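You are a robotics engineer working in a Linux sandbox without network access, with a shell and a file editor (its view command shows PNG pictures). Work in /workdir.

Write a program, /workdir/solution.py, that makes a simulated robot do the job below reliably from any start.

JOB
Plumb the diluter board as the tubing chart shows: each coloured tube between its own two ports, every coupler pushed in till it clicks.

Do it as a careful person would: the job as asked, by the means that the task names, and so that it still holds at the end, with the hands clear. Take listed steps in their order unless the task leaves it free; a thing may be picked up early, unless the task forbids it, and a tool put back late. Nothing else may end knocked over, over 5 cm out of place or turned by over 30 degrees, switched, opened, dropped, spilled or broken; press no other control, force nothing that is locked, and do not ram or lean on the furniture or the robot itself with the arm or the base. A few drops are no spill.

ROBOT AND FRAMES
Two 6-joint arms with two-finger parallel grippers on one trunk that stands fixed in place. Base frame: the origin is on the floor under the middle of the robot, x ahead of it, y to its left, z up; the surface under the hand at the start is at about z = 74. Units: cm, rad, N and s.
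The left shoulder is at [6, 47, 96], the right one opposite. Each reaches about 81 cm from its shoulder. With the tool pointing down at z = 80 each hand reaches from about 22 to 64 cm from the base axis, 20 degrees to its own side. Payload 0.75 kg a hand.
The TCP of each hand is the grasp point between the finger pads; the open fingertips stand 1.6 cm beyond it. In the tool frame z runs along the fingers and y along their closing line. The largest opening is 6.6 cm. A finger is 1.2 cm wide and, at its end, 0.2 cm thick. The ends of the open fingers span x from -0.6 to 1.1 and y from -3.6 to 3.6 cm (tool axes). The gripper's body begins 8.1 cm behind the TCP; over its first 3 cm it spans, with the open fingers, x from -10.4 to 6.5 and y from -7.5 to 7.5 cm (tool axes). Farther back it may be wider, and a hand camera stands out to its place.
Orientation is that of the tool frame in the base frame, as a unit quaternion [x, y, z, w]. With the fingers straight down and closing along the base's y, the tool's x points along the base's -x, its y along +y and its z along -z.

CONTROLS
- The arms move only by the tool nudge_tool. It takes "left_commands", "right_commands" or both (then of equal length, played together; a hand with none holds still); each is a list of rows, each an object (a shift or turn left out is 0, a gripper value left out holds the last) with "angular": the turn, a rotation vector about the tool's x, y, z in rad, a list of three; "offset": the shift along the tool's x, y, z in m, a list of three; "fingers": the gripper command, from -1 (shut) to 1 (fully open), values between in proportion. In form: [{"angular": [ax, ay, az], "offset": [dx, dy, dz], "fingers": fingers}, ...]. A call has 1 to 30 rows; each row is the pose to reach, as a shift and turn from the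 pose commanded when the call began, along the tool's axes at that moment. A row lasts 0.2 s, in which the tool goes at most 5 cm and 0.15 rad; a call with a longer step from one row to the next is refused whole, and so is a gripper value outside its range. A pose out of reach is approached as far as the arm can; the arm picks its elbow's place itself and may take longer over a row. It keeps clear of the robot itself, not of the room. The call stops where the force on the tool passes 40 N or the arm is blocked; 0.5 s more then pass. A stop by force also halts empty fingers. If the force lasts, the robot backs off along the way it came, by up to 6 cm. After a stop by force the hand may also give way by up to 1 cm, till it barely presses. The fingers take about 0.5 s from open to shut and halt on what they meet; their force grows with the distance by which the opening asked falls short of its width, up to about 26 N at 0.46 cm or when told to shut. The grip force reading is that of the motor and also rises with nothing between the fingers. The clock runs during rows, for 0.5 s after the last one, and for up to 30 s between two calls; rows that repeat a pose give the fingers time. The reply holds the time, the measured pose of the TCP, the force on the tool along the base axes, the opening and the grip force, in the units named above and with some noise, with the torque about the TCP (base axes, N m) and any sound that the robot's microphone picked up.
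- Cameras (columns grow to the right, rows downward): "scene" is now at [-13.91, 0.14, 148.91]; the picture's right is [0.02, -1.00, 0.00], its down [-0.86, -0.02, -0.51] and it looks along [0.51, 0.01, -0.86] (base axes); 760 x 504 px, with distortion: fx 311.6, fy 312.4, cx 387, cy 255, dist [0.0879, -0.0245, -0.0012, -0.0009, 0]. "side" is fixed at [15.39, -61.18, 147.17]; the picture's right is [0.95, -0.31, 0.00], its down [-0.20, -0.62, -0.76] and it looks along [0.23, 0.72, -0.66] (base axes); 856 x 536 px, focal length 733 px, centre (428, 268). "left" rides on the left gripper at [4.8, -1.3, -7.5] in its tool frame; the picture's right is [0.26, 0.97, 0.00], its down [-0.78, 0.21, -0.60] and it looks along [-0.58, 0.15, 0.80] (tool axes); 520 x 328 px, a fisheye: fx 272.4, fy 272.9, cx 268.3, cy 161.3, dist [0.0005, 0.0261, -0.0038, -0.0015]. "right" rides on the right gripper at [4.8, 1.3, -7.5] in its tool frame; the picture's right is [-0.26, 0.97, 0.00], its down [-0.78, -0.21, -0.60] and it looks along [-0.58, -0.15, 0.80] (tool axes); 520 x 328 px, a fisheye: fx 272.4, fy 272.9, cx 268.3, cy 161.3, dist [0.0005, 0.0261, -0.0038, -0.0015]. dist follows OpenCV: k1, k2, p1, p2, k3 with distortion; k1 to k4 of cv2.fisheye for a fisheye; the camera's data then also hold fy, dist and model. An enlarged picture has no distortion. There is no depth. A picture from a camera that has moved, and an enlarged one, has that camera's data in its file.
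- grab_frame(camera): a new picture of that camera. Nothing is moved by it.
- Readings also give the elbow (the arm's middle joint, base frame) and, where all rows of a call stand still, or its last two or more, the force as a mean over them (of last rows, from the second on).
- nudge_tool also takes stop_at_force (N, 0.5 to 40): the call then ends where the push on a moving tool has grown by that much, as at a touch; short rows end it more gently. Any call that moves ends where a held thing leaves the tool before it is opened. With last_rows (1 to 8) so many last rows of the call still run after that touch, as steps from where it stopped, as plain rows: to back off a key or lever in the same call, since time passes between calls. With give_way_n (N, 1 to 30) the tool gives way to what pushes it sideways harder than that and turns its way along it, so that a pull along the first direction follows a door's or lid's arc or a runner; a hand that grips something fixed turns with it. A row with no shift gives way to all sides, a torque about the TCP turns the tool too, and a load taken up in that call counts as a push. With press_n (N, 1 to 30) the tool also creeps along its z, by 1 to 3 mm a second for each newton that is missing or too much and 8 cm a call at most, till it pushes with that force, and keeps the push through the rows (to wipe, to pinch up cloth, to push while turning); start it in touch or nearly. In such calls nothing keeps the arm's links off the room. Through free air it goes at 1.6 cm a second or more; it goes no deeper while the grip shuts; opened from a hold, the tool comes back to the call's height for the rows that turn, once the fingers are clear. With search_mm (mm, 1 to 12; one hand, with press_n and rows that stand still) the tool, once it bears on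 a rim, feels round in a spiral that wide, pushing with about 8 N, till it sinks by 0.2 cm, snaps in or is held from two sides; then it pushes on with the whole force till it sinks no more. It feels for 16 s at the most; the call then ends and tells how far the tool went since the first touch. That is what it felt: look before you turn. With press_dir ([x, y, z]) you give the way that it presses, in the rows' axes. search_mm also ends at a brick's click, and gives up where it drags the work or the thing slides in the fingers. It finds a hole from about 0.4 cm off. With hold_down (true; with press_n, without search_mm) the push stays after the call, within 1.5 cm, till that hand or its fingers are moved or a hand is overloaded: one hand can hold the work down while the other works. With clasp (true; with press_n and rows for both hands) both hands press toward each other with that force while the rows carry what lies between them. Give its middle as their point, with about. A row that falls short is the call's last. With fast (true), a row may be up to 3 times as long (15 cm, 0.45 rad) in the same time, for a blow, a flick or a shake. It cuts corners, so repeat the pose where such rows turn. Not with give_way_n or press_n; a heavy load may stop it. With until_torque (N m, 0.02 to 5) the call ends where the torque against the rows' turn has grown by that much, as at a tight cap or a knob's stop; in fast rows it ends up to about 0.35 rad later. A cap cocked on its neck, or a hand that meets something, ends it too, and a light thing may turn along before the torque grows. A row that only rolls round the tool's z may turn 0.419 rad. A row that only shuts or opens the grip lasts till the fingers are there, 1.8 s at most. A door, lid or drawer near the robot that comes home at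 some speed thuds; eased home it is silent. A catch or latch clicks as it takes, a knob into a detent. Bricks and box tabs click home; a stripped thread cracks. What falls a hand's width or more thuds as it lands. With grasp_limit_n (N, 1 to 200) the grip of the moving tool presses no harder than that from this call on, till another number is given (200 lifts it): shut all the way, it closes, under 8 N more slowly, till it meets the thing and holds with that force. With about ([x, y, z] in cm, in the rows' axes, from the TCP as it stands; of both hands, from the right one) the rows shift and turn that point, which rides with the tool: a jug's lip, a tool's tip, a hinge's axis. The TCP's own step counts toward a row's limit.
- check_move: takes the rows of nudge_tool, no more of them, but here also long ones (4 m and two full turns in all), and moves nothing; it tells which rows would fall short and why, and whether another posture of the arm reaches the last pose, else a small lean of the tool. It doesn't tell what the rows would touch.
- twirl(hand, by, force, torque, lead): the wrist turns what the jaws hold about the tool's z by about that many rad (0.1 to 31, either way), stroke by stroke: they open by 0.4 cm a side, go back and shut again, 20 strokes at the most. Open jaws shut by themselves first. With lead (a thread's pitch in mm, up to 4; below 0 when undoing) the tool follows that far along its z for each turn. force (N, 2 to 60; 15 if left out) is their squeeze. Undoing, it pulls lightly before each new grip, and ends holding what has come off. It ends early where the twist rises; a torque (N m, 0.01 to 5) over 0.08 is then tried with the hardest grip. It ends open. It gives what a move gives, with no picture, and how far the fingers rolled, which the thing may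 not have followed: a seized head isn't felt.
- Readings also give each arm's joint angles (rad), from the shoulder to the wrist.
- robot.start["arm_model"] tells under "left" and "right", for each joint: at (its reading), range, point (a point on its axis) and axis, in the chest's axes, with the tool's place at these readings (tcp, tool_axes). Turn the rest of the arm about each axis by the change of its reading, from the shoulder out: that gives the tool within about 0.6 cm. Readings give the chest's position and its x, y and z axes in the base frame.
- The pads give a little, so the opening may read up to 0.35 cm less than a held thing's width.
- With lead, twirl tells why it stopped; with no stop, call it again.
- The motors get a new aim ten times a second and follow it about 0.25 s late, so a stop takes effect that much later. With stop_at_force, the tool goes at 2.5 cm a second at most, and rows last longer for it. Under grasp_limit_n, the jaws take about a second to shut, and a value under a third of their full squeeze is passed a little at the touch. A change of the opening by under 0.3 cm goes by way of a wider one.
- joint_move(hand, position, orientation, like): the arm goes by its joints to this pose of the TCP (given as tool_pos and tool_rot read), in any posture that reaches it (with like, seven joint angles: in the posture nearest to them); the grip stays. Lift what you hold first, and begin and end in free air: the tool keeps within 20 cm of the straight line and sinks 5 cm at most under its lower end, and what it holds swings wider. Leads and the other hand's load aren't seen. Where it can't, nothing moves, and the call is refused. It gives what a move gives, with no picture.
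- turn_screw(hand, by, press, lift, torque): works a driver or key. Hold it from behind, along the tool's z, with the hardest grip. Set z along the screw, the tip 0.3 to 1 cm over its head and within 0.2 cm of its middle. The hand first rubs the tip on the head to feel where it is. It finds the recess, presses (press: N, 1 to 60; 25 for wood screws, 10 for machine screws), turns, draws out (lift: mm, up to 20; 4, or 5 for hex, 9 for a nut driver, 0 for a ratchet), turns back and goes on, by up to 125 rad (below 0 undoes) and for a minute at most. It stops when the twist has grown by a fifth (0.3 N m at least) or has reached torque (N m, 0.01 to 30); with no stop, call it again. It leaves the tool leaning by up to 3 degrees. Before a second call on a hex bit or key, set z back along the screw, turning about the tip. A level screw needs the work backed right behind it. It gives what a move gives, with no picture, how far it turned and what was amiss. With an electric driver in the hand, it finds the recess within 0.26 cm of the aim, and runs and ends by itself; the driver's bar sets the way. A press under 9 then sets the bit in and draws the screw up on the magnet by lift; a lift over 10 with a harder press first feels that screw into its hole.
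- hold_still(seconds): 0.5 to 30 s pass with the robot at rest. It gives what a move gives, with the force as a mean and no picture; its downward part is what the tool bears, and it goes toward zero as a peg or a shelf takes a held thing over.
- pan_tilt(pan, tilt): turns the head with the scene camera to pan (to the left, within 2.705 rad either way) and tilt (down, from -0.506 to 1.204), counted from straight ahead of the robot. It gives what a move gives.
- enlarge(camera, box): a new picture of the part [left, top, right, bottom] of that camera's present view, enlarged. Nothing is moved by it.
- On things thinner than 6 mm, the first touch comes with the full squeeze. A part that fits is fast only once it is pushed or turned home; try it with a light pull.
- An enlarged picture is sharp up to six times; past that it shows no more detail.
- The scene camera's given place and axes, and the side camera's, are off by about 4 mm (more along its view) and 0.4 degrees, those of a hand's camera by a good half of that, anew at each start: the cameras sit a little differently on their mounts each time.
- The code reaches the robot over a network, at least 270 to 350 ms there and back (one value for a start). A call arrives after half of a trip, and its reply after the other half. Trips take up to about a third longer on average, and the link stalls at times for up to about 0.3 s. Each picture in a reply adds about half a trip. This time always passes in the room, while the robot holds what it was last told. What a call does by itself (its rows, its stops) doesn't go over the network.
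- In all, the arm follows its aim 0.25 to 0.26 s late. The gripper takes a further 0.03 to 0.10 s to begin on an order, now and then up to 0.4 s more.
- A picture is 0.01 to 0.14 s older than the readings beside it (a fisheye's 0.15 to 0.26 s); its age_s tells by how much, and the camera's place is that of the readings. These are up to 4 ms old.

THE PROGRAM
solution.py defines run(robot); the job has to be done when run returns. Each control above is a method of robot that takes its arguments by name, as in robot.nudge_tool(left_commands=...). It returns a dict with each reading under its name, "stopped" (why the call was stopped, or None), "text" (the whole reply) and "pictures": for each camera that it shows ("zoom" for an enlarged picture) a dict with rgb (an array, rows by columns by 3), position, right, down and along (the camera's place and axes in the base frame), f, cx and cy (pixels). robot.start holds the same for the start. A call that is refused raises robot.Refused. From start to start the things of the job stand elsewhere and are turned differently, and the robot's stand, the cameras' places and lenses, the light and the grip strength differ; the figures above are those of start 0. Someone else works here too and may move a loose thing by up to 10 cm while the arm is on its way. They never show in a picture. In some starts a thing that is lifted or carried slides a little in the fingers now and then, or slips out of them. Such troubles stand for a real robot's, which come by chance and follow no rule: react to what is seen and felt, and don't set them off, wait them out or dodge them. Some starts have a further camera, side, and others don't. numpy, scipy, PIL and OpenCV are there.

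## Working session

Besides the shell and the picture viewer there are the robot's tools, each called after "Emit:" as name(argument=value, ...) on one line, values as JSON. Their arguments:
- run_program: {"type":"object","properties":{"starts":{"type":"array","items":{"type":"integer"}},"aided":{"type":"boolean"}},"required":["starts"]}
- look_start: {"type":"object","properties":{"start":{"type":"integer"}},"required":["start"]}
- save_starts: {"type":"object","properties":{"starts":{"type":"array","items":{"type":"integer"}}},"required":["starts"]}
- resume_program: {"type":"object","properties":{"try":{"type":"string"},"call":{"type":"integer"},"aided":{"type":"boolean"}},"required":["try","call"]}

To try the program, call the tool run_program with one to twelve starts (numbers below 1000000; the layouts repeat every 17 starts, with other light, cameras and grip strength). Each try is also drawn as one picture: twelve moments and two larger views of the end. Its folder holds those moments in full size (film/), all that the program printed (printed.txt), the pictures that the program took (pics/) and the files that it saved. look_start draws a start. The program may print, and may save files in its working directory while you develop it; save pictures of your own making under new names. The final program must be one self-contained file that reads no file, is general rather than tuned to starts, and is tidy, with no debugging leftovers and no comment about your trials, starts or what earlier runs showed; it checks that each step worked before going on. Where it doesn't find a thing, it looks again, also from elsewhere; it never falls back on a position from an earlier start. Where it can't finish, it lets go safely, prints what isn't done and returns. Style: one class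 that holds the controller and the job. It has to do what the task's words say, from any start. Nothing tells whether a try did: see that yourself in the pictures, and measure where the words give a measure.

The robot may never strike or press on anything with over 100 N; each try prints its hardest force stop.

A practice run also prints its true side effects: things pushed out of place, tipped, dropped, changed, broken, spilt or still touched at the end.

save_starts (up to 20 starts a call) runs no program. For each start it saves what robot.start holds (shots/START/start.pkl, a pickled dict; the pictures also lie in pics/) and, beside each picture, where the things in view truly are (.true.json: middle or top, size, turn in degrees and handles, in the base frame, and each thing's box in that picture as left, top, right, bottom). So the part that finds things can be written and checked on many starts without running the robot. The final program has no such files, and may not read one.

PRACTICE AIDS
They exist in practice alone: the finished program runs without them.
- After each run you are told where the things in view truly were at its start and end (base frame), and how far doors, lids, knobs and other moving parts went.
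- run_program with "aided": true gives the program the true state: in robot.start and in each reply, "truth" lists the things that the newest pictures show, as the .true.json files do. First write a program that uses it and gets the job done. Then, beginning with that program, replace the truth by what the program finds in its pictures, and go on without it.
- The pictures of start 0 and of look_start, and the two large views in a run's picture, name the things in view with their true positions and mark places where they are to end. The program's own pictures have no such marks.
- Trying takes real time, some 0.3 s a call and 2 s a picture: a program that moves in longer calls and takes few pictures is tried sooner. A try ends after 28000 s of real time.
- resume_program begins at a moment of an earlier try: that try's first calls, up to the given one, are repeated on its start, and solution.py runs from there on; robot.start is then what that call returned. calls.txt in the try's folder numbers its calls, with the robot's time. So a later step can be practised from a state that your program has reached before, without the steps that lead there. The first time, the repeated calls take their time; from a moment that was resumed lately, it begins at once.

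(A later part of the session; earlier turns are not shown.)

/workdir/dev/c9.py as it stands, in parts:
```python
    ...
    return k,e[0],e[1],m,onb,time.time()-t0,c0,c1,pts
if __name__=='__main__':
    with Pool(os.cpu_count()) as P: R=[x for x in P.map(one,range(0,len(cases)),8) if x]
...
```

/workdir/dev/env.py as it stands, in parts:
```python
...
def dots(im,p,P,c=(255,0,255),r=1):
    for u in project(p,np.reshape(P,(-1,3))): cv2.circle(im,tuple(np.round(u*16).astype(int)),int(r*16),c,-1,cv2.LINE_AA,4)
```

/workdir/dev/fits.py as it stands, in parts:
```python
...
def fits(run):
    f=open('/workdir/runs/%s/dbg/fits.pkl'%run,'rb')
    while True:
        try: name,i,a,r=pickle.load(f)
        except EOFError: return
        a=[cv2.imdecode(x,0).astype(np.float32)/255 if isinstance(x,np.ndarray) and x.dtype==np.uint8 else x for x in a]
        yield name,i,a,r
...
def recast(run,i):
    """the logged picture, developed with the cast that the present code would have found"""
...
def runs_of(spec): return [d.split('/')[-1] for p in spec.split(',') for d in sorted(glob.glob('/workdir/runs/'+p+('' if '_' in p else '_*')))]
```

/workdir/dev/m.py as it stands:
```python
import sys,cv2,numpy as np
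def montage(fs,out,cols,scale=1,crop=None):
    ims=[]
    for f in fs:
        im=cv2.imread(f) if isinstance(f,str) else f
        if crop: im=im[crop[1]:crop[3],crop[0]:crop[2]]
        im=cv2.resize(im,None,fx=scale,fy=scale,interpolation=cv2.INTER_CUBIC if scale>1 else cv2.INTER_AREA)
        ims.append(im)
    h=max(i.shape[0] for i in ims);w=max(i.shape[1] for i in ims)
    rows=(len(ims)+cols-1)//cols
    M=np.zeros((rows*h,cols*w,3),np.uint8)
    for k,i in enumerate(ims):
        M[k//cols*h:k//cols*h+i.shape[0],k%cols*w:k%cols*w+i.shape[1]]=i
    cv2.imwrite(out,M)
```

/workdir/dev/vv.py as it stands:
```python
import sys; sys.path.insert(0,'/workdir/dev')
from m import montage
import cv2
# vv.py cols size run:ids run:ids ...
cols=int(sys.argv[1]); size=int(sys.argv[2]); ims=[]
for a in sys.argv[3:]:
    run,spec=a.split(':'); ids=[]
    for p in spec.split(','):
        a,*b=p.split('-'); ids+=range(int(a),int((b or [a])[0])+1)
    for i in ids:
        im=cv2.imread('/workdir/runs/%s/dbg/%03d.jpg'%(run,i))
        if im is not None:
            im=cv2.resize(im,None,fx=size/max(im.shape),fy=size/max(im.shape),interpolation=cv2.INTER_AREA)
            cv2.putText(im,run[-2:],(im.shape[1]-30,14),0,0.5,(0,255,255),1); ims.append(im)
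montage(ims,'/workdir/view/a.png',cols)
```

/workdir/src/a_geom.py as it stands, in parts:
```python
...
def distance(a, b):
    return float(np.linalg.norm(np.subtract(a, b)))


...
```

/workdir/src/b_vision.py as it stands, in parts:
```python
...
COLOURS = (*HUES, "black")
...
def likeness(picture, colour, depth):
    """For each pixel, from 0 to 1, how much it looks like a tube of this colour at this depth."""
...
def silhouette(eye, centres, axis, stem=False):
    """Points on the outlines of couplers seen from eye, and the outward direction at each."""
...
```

```bash
cd /workdir; python dev/s.py 035_start7 502 880 'advance black|seen black|fit_|approach|grip|pick' | cut -c1-190; python dev/vv.py 6 330 035_start7:78-86,89-99,102-117
```

```text
===== 035_start7
502.2 #225 seen black pic76 [35.66 -5.09 75.77] [-0.34 -0.42 -0.84] true-seen [1.84 0.39 -0.57]
502.2 #225 > advance black PLAN 1.3 l a52 -13,-6>capillary out h-10
502.2 #225 > approach black PLAN 1.3 l a52 -13,-6>capillary out h-10
513.2 #229 fit_coupler pic77 black at [35.96 -4.86 75.01] d [0.30 0.23 -0.76] ax [-0.70 -0.39 -0.59] deg 25.58 m 0.64 0.95
520.2 #231 fit_coupler pic78 black at [34.73 -4.97 74.89] d [-0.93 0.12 -0.35] ax [0.10 -0.29 -0.95] deg 52.46 m 0.73 0.57
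536.5 #236 fit_coupler pic79 black at [35.52 -2.65 75.84] d [-0.15 2.44 -0.15] ax [-0.65 -0.54 -0.54] deg 52.93 m 0.64 0.75
536.5 #236 < approach None 
546.0 #239 seen black pic80 [35.68 -5.07 75.85] [-0.26 -0.39 -0.88] true-seen [1.82 0.37 -0.65]
546.0 #239 > advance black PLAN 1.4 r a52 -13,-6>capillary out h10
546.0 #239 > approach black PLAN 1.4 r a52 -13,-6>capillary out h10
554.3 #242 fit_coupler pic81 black at [36.29 -3.81 75.46] d [0.61 1.25 -0.39] ax [-0.61 -0.52 -0.60] deg 27.30 m 0.69 0.88
568.5 #246 fit_coupler pic82 black at [34.69 -4.90 75.06] d [-0.98 0.16 -0.19] ax [0.13 -0.24 -0.96] deg 51.84 m 0.70 0.57
585.4 #251 fit_coupler pic83 black at [35.80 -2.28 75.77] d [0.12 2.79 -0.25] ax [0.29 -0.04 -0.96] deg 14.39 m 0.66 0.64
585.4 #251 < approach (PLAN 3.2 r a52 -13,-6>capillary out h10, ([35.80 -2.28 75.77], [0.29 -0.04 -0.96])) 
585.4 #251 > pick right black PLAN 3.2 r a52 -13,-6>capillary out h10 ([35.80 -2.28 75.77], [0.29 -0.04 -0.96])
589.6 #253 fit_coupler pic84 black at [35.69 -2.18 75.61] d [-0.11 0.09 -0.16] ax [0.33 -0.24 -0.91] deg 11.92 m 0.65 0.43
589.6 #254 fit_coupler pic85 black at [35.44 -2.16 76.01] d [-0.36 0.12 0.24] ax [0.19 -0.31 -0.93] deg 16.69 m 0.58 0.43
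589.6 #254 < pick False 
592.0 #255 grip r 2.70 -> 2.71 0.00
602.7 #259 seen black pic86 [35.64 -5.10 75.73] [-0.39 -0.42 -0.82] true-seen [1.86 0.40 -0.53]
612.0 #263 fit_arch (pic87, pic88) apex [46.44 -9.17 88.78] -> [48.77 -7.61 87.74] [46.42 -5.43 86.00] [43.30 -3.65 83.71]
612.0 #263 > advance black PLAN 19.2 r neck10 a70 -15,-1>-16,-3 h-40
612.0 #263 > approach black PLAN 19.2 r neck10 a70 -15,-1>-16,-3 h-40
619.6 #265 fit_tube pic89 black at [43.01 -3.13 81.39] d [0.88 0.09 -1.46] ax [-0.80 0.06 -0.60]
619.6 #265 < approach (PLAN 19.2 r neck10 a70 -15,-1>-16,-3 h-40, ([34.83 -2.56 75.28], [-0.80 0.06 -0.60])) 
619.6 #265 > pick right black PLAN 19.2 r neck10 a70 -15,-1>-16,-3 h-40 ([34.83 -2.56 75.28], [-0.80 0.06 -0.60])
623.1 #267 fit_tube pic90 black at [42.75 -2.75 81.77] d [-0.27 0.38 0.37] ax [-0.80 0.02 -0.60]
625.9 #269 fit_tube pic91 black NONE
625.9 #269 < pick False 
627.5 #270 grip r 2.70 -> 2.71 0.00
634.7 #273 seen black pic92 [35.69 -5.09 75.77] [-0.33 -0.43 -0.84] true-seen [1.81 0.39 -0.57]
634.7 #273 > advance black PLAN 1.3 l a52 -13,-6>capillary out h-10
634.7 #273 > approach black PLAN 1.3 l a52 -13,-6>capillary out h-10
645.7 #277 fit_coupler pic93 black at [33.85 -4.40 76.39] d [-1.83 0.69 0.63] ax [-0.16 -0.28 -0.95] deg 14.33 m 0.46 0.52
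645.7 #278 fit_coupler pic94 black at [34.17 -4.45 75.84] d [-1.52 0.65 0.08] ax [-0.07 -0.28 -0.96] deg 18.87 m 0.47 0.54
645.7 #278 < approach None 
657.3 #281 seen black pic95 [35.66 -5.10 75.78] [-0.33 -0.42 -0.85] true-seen [1.84 0.40 -0.58]
657.3 #281 > advance black PLAN 1.4 r a52 -13,-6>capillary out h10
657.3 #281 > approach black PLAN 1.4 r a52 -13,-6>capillary out h10
665.2 #284 fit_coupler pic96 black at [35.84 -4.24 75.21] d [0.18 0.86 -0.57] ax [-0.66 -0.53 -0.53] deg 27.35 m 0.70 0.86
678.8 #288 fit_coupler pic97 black at [34.70 -5.06 74.62] d [-0.96 0.03 -0.50] ax [0.08 -0.28 -0.96] deg 52.57 m 0.70 0.54
695.0 #293 fit_coupler pic98 black at [35.60 -2.72 75.95] d [-0.06 2.38 -0.06] ax [-0.64 -0.52 -0.57] deg 50.10 m 0.67 0.68
695.0 #293 < approach None 
704.4 #296 seen black pic99 [35.68 -5.07 75.89] [-0.20 -0.39 -0.90] true-seen [1.82 0.37 -0.69]
714.4 #300 fit_arch (pic100, pic101) apex [45.29 -9.33 89.34] -> [50.42 -7.95 86.62] [48.14 -5.59 85.17] [44.45 -3.75 83.28]
714.4 #300 > advance black PLAN 23.1 l neck11 a115 -16,-2>-16,-3 h-40
714.4 #300 > approach black PLAN 23.1 l neck11 a115 -16,-2>-16,-3 h-40
730.6 #304 fit_tube pic102 black at [43.36 -3.64 82.30] d [0.38 -0.31 -0.27] ax [-0.87 0.21 -0.44]
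730.6 #304 < approach (PLAN 23.1 l neck11 a115 -16,-2>-16,-3 h-40, ([33.95 -1.38 77.60], [-0.87 0.21 -0.44])) 
730.6 #304 > pick left black PLAN 23.1 l neck11 a115 -16,-2>-16,-3 h-40 ([33.95 -1.38 77.60], [-0.87 0.21 -0.44])
733.8 #306 fit_tube pic103 black at [43.34 -3.81 82.26] d [-0.01 -0.17 -0.03] ax [-0.88 0.19 -0.44]
736.6 #308 fit_tube pic104 black at [41.87 -3.51 82.52] d [-1.47 0.31 0.26] ax [-0.89 0.03 -0.46]
743.5 #312 fit_tube pic105 black at [43.12 -3.89 82.34] d [1.24 -0.39 -0.18] ax [-0.88 0.15 -0.45]
748.6 #315 fit_tube pic106 black NONE
748.6 #315 < pick False 
750.2 #316 grip l 2.70 -> 2.66 0.00
758.6 #319 seen black pic107 [35.67 -5.08 75.77] [-0.32 -0.43 -0.84] true-seen [1.83 0.38 -0.57]
758.6 #319 > advance black PLAN 1.4 r a52 -13,-6>capillary out h10
758.6 #319 > approach black PLAN 1.4 r a52 -13,-6>capillary out h10
766.5 #322 fit_coupler pic108 black at [35.86 -4.25 75.16] d [0.19 0.83 -0.61] ax [-0.65 -0.52 -0.55] deg 25.81 m 0.69 0.86
780.1 #326 fit_coupler pic109 black at [34.67 -4.96 74.95] d [-1.00 0.12 -0.21] ax [0.04 -0.29 -0.96] deg 49.19 m 0.66 0.52
796.4 #331 fit_coupler pic110 black at [36.62 -2.76 76.19] d [0.95 2.32 0.19] ax [0.15 -0.43 -0.89] deg 10.81 m 0.71 0.66
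796.4 #331 < approach (PLAN 3.2 r a52 -13,-6>capillary out h10, ([36.62 -2.76 76.19], [0.15 -0.43 -0.89])) 
796.4 #331 > pick right black PLAN 3.2 r a52 -13,-6>capillary out h10 ([36.62 -2.76 76.19], [0.15 -0.43 -0.89])
800.6 #333 fit_coupler pic111 black at [36.18 -2.76 76.30] d [-0.43 -0.00 0.10] ax [0.31 -0.55 -0.78] deg 13.29 m 0.71 0.45
800.6 #334 fit_coupler pic112 black at [36.42 -2.78 76.20] d [-0.20 -0.02 0.00] ax [0.47 -0.47 -0.75] deg 20.47 m 0.79 0.48
800.6 #334 < pick False 
803.1 #335 grip r 2.70 -> 2.71 0.00
811.3 #338 seen black pic113 [35.68 -5.08 75.76] [-0.34 -0.43 -0.84] true-seen [1.82 0.38 -0.56]
811.3 #338 > advance black PLAN 1.4 r a52 -13,-6>capillary out h10
811.3 #338 > approach black PLAN 1.4 r a52 -13,-6>capillary out h10
819.4 #341 fit_coupler pic114 black at [35.90 -4.29 75.22] d [0.22 0.79 -0.53] ax [-0.66 -0.53 -0.53] deg 26.09 m 0.70 0.88
833.0 #345 fit_coupler pic115 black at [34.45 -4.20 76.89] d [-1.24 0.88 1.77] ax [-0.63 -0.77 -0.12] deg 27.56 m 0.50 0.46
833.0 #346 fit_coupler pic116 black at [34.40 -4.17 77.07] d [-1.28 0.91 1.95] ax [-0.65 -0.75 -0.07] deg 29.80 m 0.51 0.50
833.0 #346 < approach None 
841.7 #348 seen black pic117 [35.68 -5.10 75.80] [-0.30 -0.42 -0.86] true-seen [1.82 0.40 -0.60]
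850.9 #352 fit_arch (pic118, pic119) apex [45.91 -9.16 89.03] -> [48.64 -7.61 87.90] [46.28 -5.44 86.25] [43.08 -3.65 84.00]
850.9 #352 > advance black PLAN 19.3 r neck10 a52 -15,-1>-16,-3 h-40
850.9 #352 > approach black PLAN 19.3 r neck10 a52 -15,-1>-16,-3 h-40
857.9 #354 fit_tube pic120 black at [42.52 -3.53 80.30] d [0.64 -0.31 -2.84] ax [-0.80 0.06 -0.59]
857.9 #354 < approach (PLAN 19.3 r neck10 a52 -15,-1>-16,-3 h-40, ([34.28 -2.88 74.21], [-0.80 0.06 -0.59])) 
857.9 #354 > pick right black PLAN 19.3 r neck10 a52 -15,-1>-16,-3 h-40 ([34.28 -2.88 74.21], [-0.80 0.06 -0.59])
861.6 #356 fit_tube pic121 black at [42.40 -2.94 80.69] d [-0.13 0.60 0.40] ax [-0.80 -0.00 -0.60]
864.4 #358 fit_tube pic122 black at [42.36 -2.68 80.75] d [-0.04 0.26 0.06] ax [-0.80 -0.01 -0.60]
871.0 #362 fit_tube pic123 black at [42.27 -2.79 80.93] d [-0.08 -0.11 0.18] ax [-0.80 0.02 -0.60]
873.6 #364 fit_tube pic124 black at [42.38 -2.77 80.72] d [0.10 0.02 -0.21] ax [-0.80 0.02 -0.60]
875.4 #365 grip r 0 -> 0.44 33.10
875.4 #365 < pick True 
```

View /workdir/view/a.png

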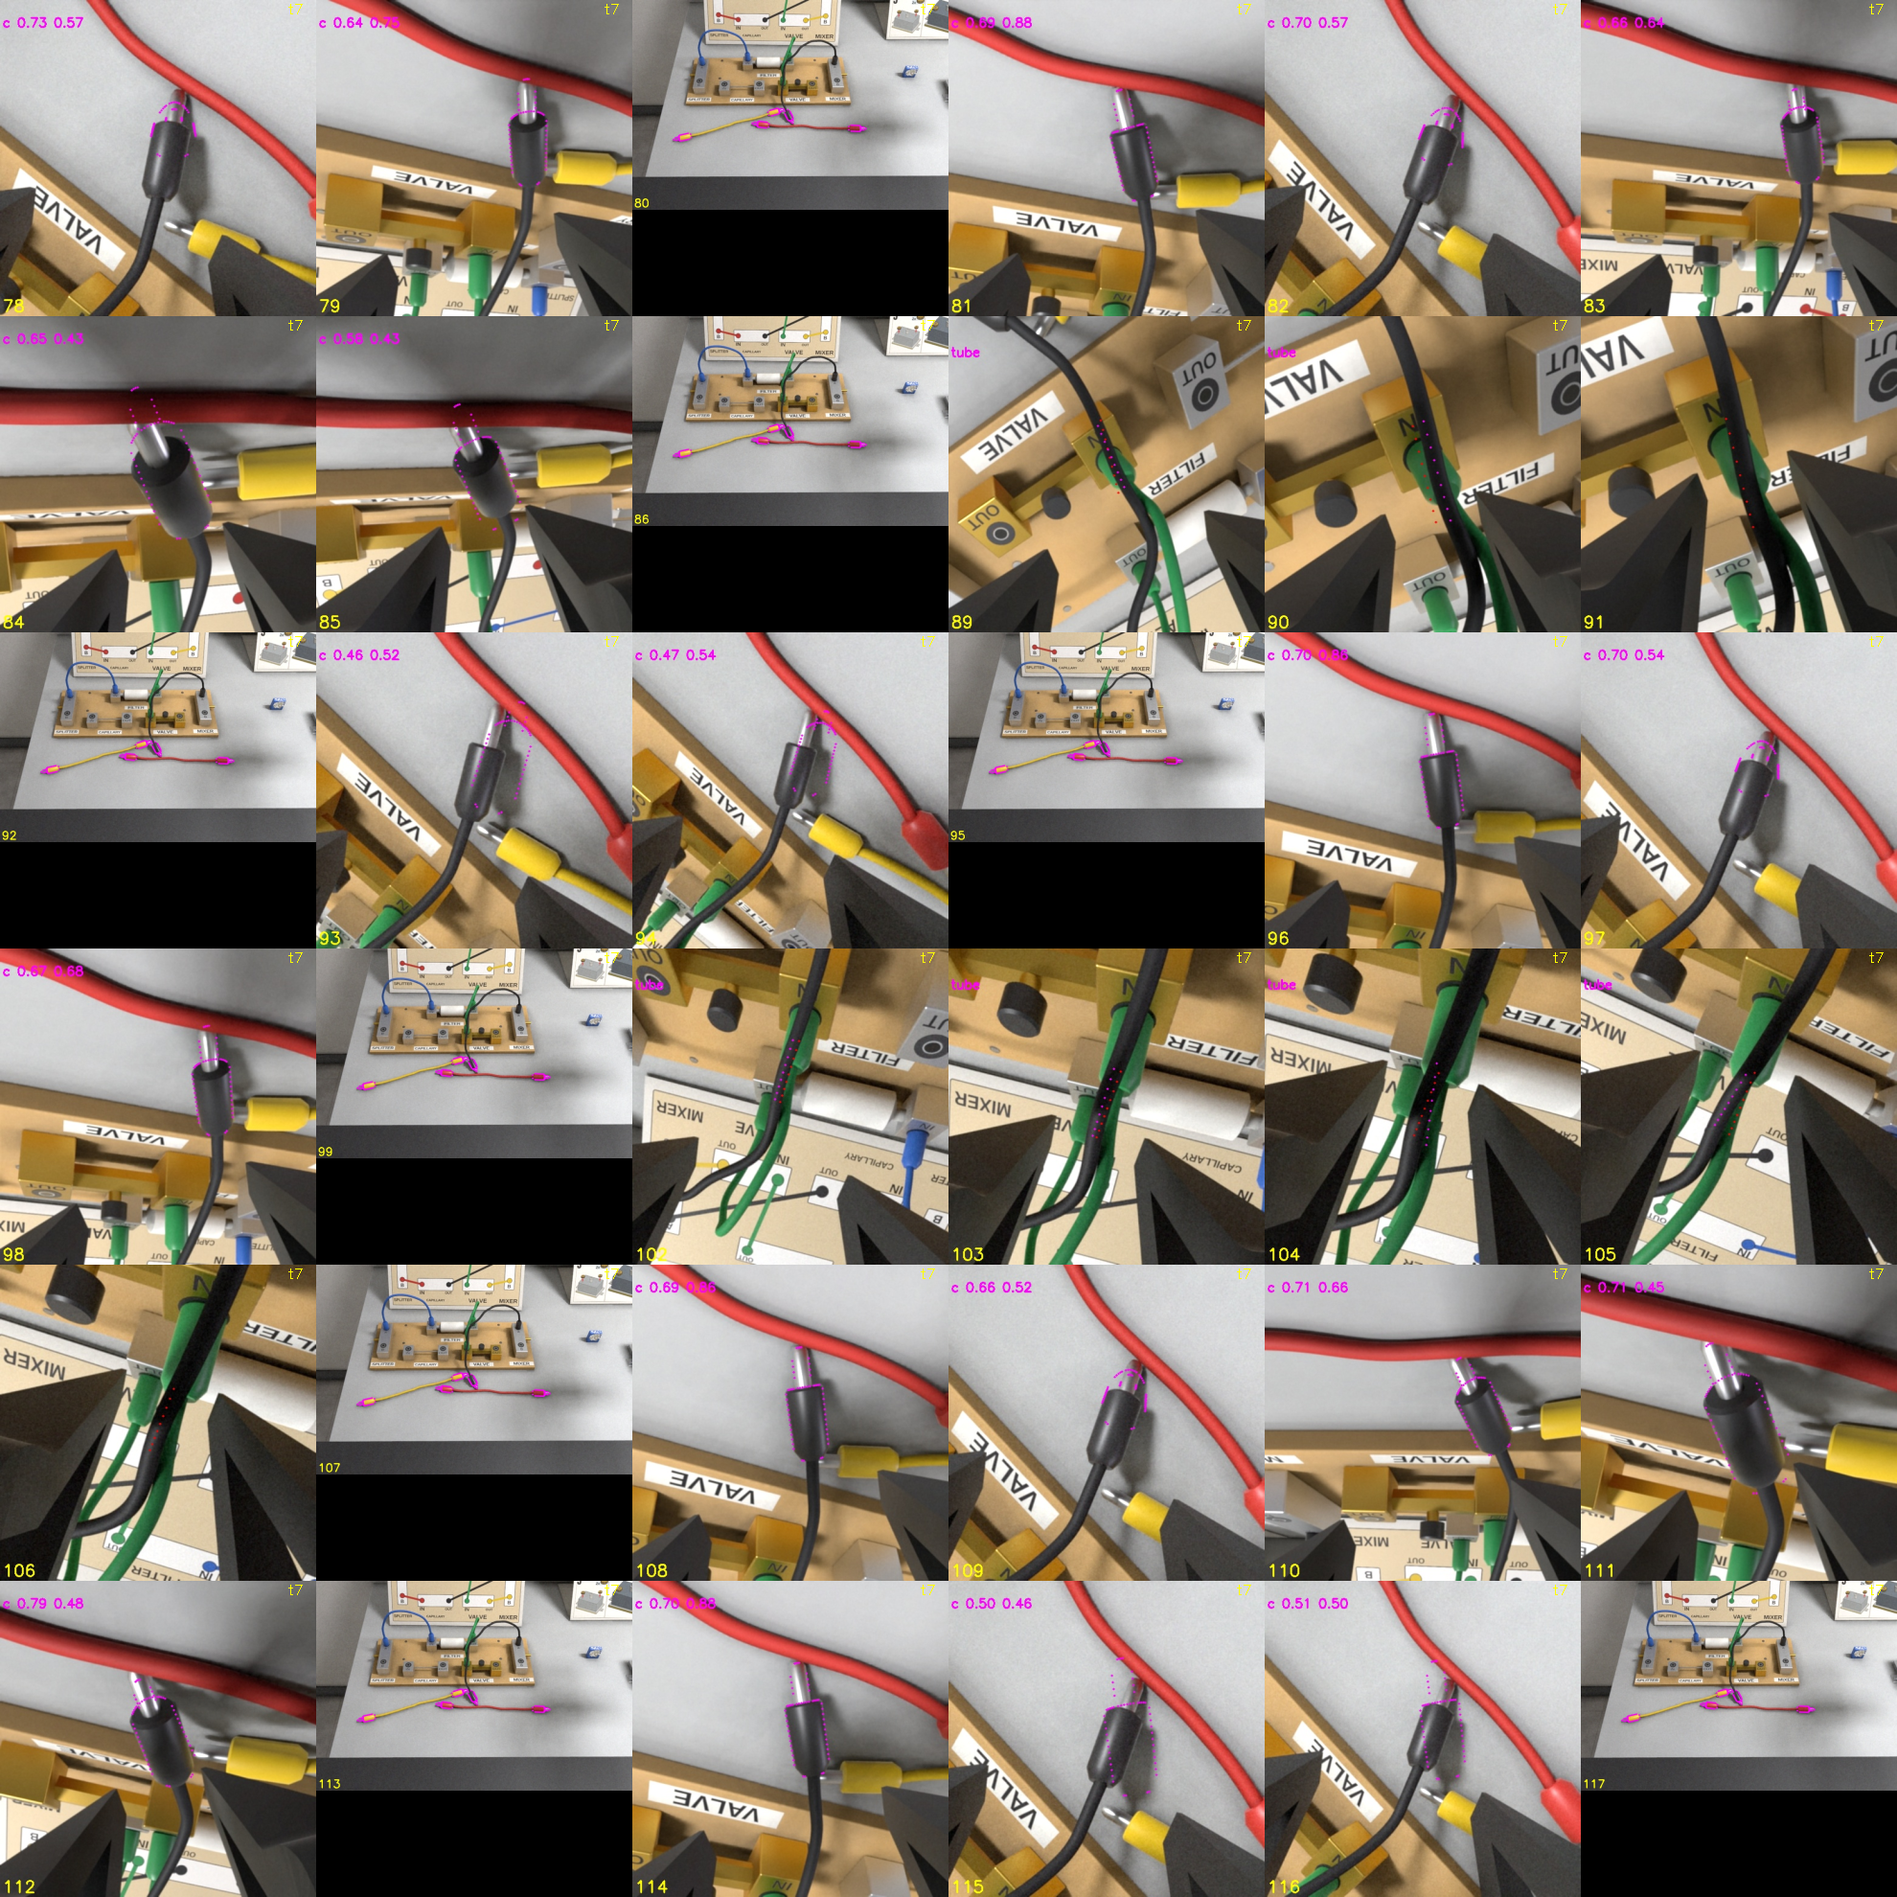

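```bash
cd /workdir; cat > dev/c13.py <<'EOF'
import os
exec(open('/workdir/dev/fits.py').read())
S=[]
for r in runs_of('026,027,029,030,033,034,035'):
    if not os.path.exists('/workdir/runs/%s/dbg/fits.pkl'%r): continue
    for name,i,a,res in fits(r):
        if name=='coupler' and len(a)==6:
            S.append((r,i,a[0],a[3],a[4],res[2],res[3]))
            if a[0]=='black' or res[3]<0.75:
                pickle.dump((r,i,a[:5],cv2.imencode('.png',(a[5]*255).astype(np.uint8))[1],res),open('/tmp/blk.pkl','ab' if len(S)>1 and os.path.exists('/tmp/blk.pkl') else 'wb'))
for first in (1,0):
  for col in COLOURS:
    e=np.array([s[6] for s in S if s[2]==col and (s[4]>0.5)==first])
    print(first,col,len(e),np.percentile(e,[5,10,25,50]),(e<0.7).mean().round(2))
EOF
rm -f /tmp/blk.pkl; python dev/c13.py
```

```text
1 blue 88 [0.8  0.82 0.89 0.91] 0.0
1 green 128 [0.4  0.48 0.79 0.88] 0.2
1 red 107 [0.79 0.8  0.87 0.93] 0.0
1 yellow 110 [0.77 0.8  0.86 0.93] 0.01
1 black 134 [0.54 0.67 0.79 0.88] 0.13
0 blue 195 [0.75 0.79 0.84 0.89] 0.01
0 green 202 [0.55 0.75 0.8  0.86] 0.07
0 red 231 [0.75 0.77 0.82 0.88] 0.01
0 yellow 237 [0.79 0.82 0.86 0.93] 0.0
0 black 250 [0.62 0.7  0.75 0.84] 0.12
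```

```bash
cd /workdir; cat > dev/c14.py <<'EOF'
import os
exec(open('/workdir/dev/fits.py').read())
def load():
    f=open('/tmp/blk.pkl','rb'); out=[]
    while True:
        try: out.append(pickle.load(f))
        except EOFError: return out
if __name__=='__main__':
    L=[x for x in load() if x[2][0]=='black' and x[4][3]<0.7]
    print(len(L)); ims=[]
    for r,i,a,h,res in L:
        if r=='035_start7': continue
        p=recast(r,i); im=bgr(p); dots(im,p,silhouette(p['eye'],res[0],res[1],True)[0],r=2)
        im=cv2.resize(im,(300,int(300*im.shape[0]/im.shape[1])),interpolation=cv2.INTER_AREA)[:300]
        cv2.putText(im,'%s %d %.2f %s'%(r[:3]+r[9:],i,res[3],'F' if a[4]>0.5 else ''),(2,14),0,0.5,(0,255,255),1); ims.append(im)
    montage(ims[:36],'/workdir/view/a.png',6)
EOF
python dev/c14.py
```

```text
48
```

View /workdir/view/a.png

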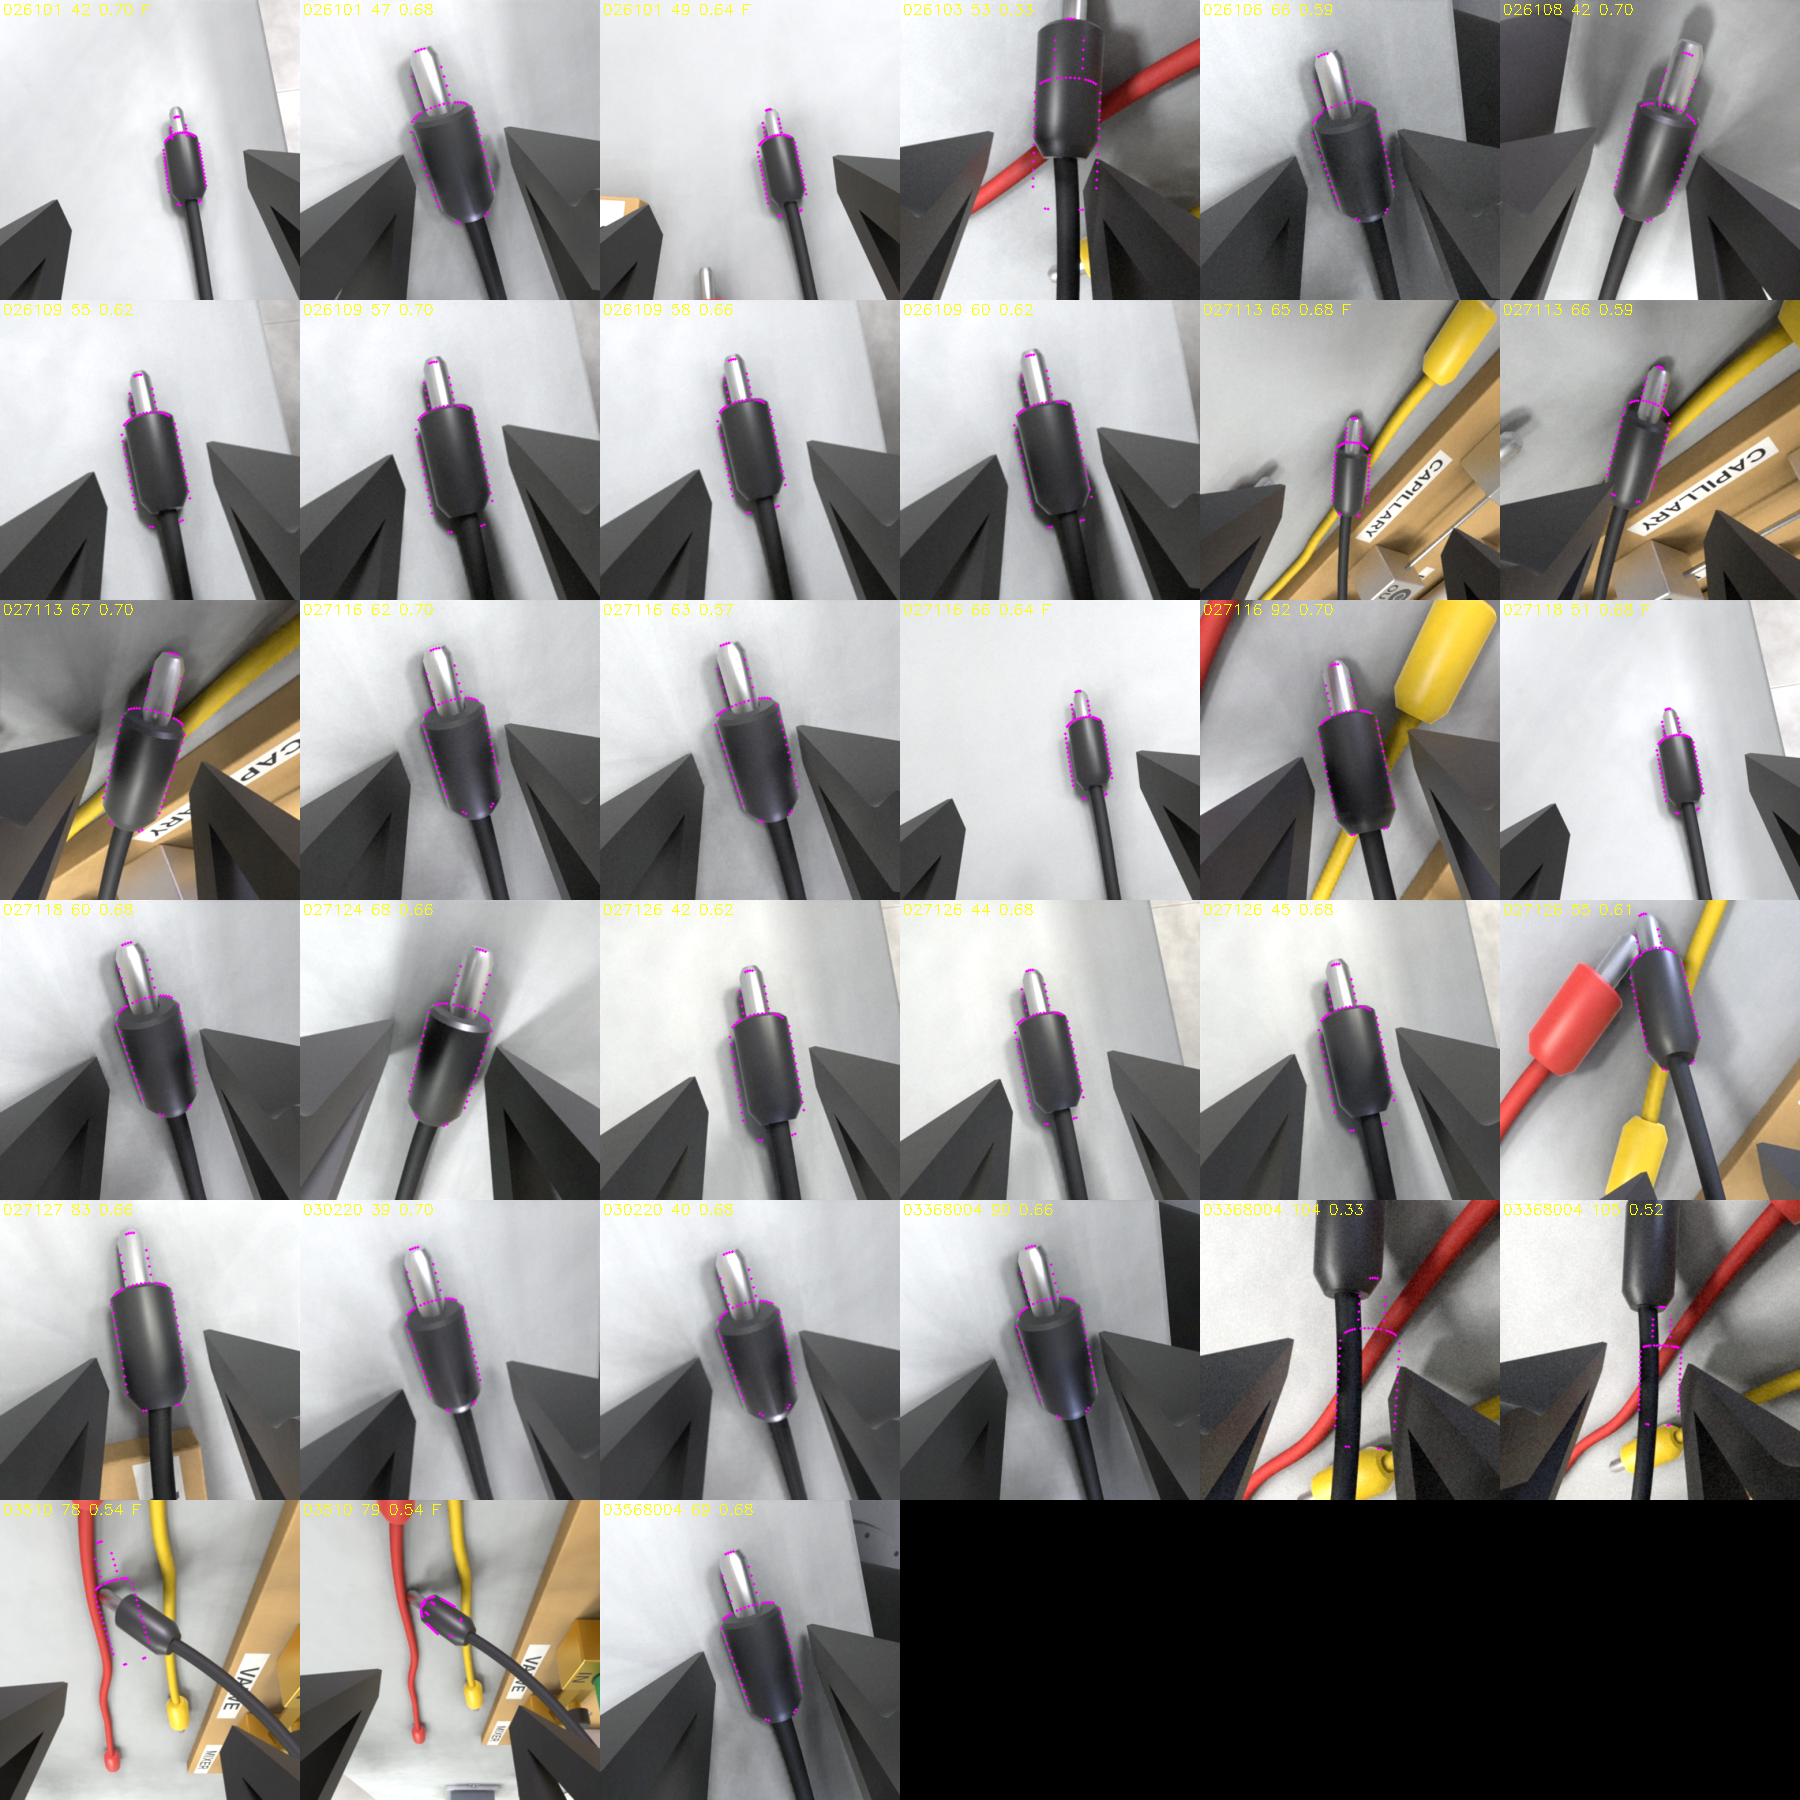

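```bash
cd /workdir; cat > dev/c15.py <<'EOF'
exec(open('/workdir/dev/c14.py').read().split("if __name__")[0])
want=[('035_start7',78),('035_start7',93),('035_start10',78),('035_start7',83),('026_start109',55),('027_start126',42)]
ims=[];ims2=[]
for r,i,a,h,res in load():
    if (r,i) in want:
        p=recast(r,i); like=likeness(p,'black',distance(a[1],p['eye']))
        im=bgr(p); dots(im,p,silhouette(p['eye'],a[1],a[2],True)[0],(255,0,0),r=2); dots(im,p,silhouette(p['eye'],res[0],res[1],True)[0],r=2)
        f=lambda x:cv2.resize(x,(320,320),interpolation=cv2.INTER_AREA)
        ims.append(f(im)); ims2.append(f(cv2.cvtColor((like*255).astype(np.uint8),cv2.COLOR_GRAY2BGR)))
        t=min((t for t in p['truth'] if t['name']=='black coupler'),key=lambda t:distance(t['centre'],a[1])) if p['truth'] else None
        print(r,i,p['f']/distance(a[1],p['eye']),a[1],a[2],a[3:5],res,t and (t['centre'],t.get('tilt'),t['yaw']))
montage(ims+ims2,'/workdir/view/a.png',6)
EOF
python dev/c15.py
```

```text
026_start109 55 60.009352519724416 [ 25.78 -19.03  75.92] [ 0.06 -1.    0.02] [0.9400000000000001, 0.2] (array([ 25.77, -18.73,  76.16]), array([ 0.02, -1.  , -0.09]), np.float64(0.9244946409519798), np.float64(0.625)) ([24.5, -19.2, 74.7], 90, -1.0)
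027_start126 42 60.61802059608908 [ 26.41 -19.67  74.8 ] [ 0.07 -1.   -0.01] [0.9400000000000001, 0.2] (array([ 26.38, -18.96,  76.12]), array([ 0.01, -0.99, -0.11]), np.float64(0.8420990824509418), np.float64(0.625)) ([24.5, -19.2, 74.7], 90, -1.0)
035_start10 78 38.06667869313267 [41.35 -0.45 75.91] [ 0.28  0.31 -0.91] [2.5, 0.55] (array([40.03,  0.28, 76.14]), array([-0.23,  0.62, -0.75]), np.float64(0.22600691460348143), np.float64(0.5357142857142857)) ([42.1, -1.2, 75.6], 48, 47.0)
035_start7 78 39.515173421583334 [35.66 -5.09 75.25] [-0.7  -0.39 -0.59] [2.5, 0.55] (array([34.73, -4.97, 74.89]), array([ 0.1 , -0.29, -0.95]), np.float64(0.7297713010321908), np.float64(0.5714285714285714)) ([37.5, -4.7, 75.2], 61, 27.0)
035_start7 83 37.85149710392015 [35.68 -5.07 76.02] [ 0.13 -0.24 -0.96] [2.5, 0.55] (array([35.8 , -2.28, 75.77]), array([ 0.29, -0.04, -0.96]), np.float64(0.6614810901847439), np.float64(0.6428571428571429)) ([37.5, -4.7, 75.2], 61, 27.0)
035_start7 93 38.52933287303627 [35.69 -5.09 75.77] [-0.33 -0.43 -0.84] [2.5, 0.55] (array([33.85, -4.4 , 76.39]), array([-0.16, -0.28, -0.95]), np.float64(0.4613237475323223), np.float64(0.5178571428571429)) ([37.5, -4.7, 75.2], 61, 27.0)
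```

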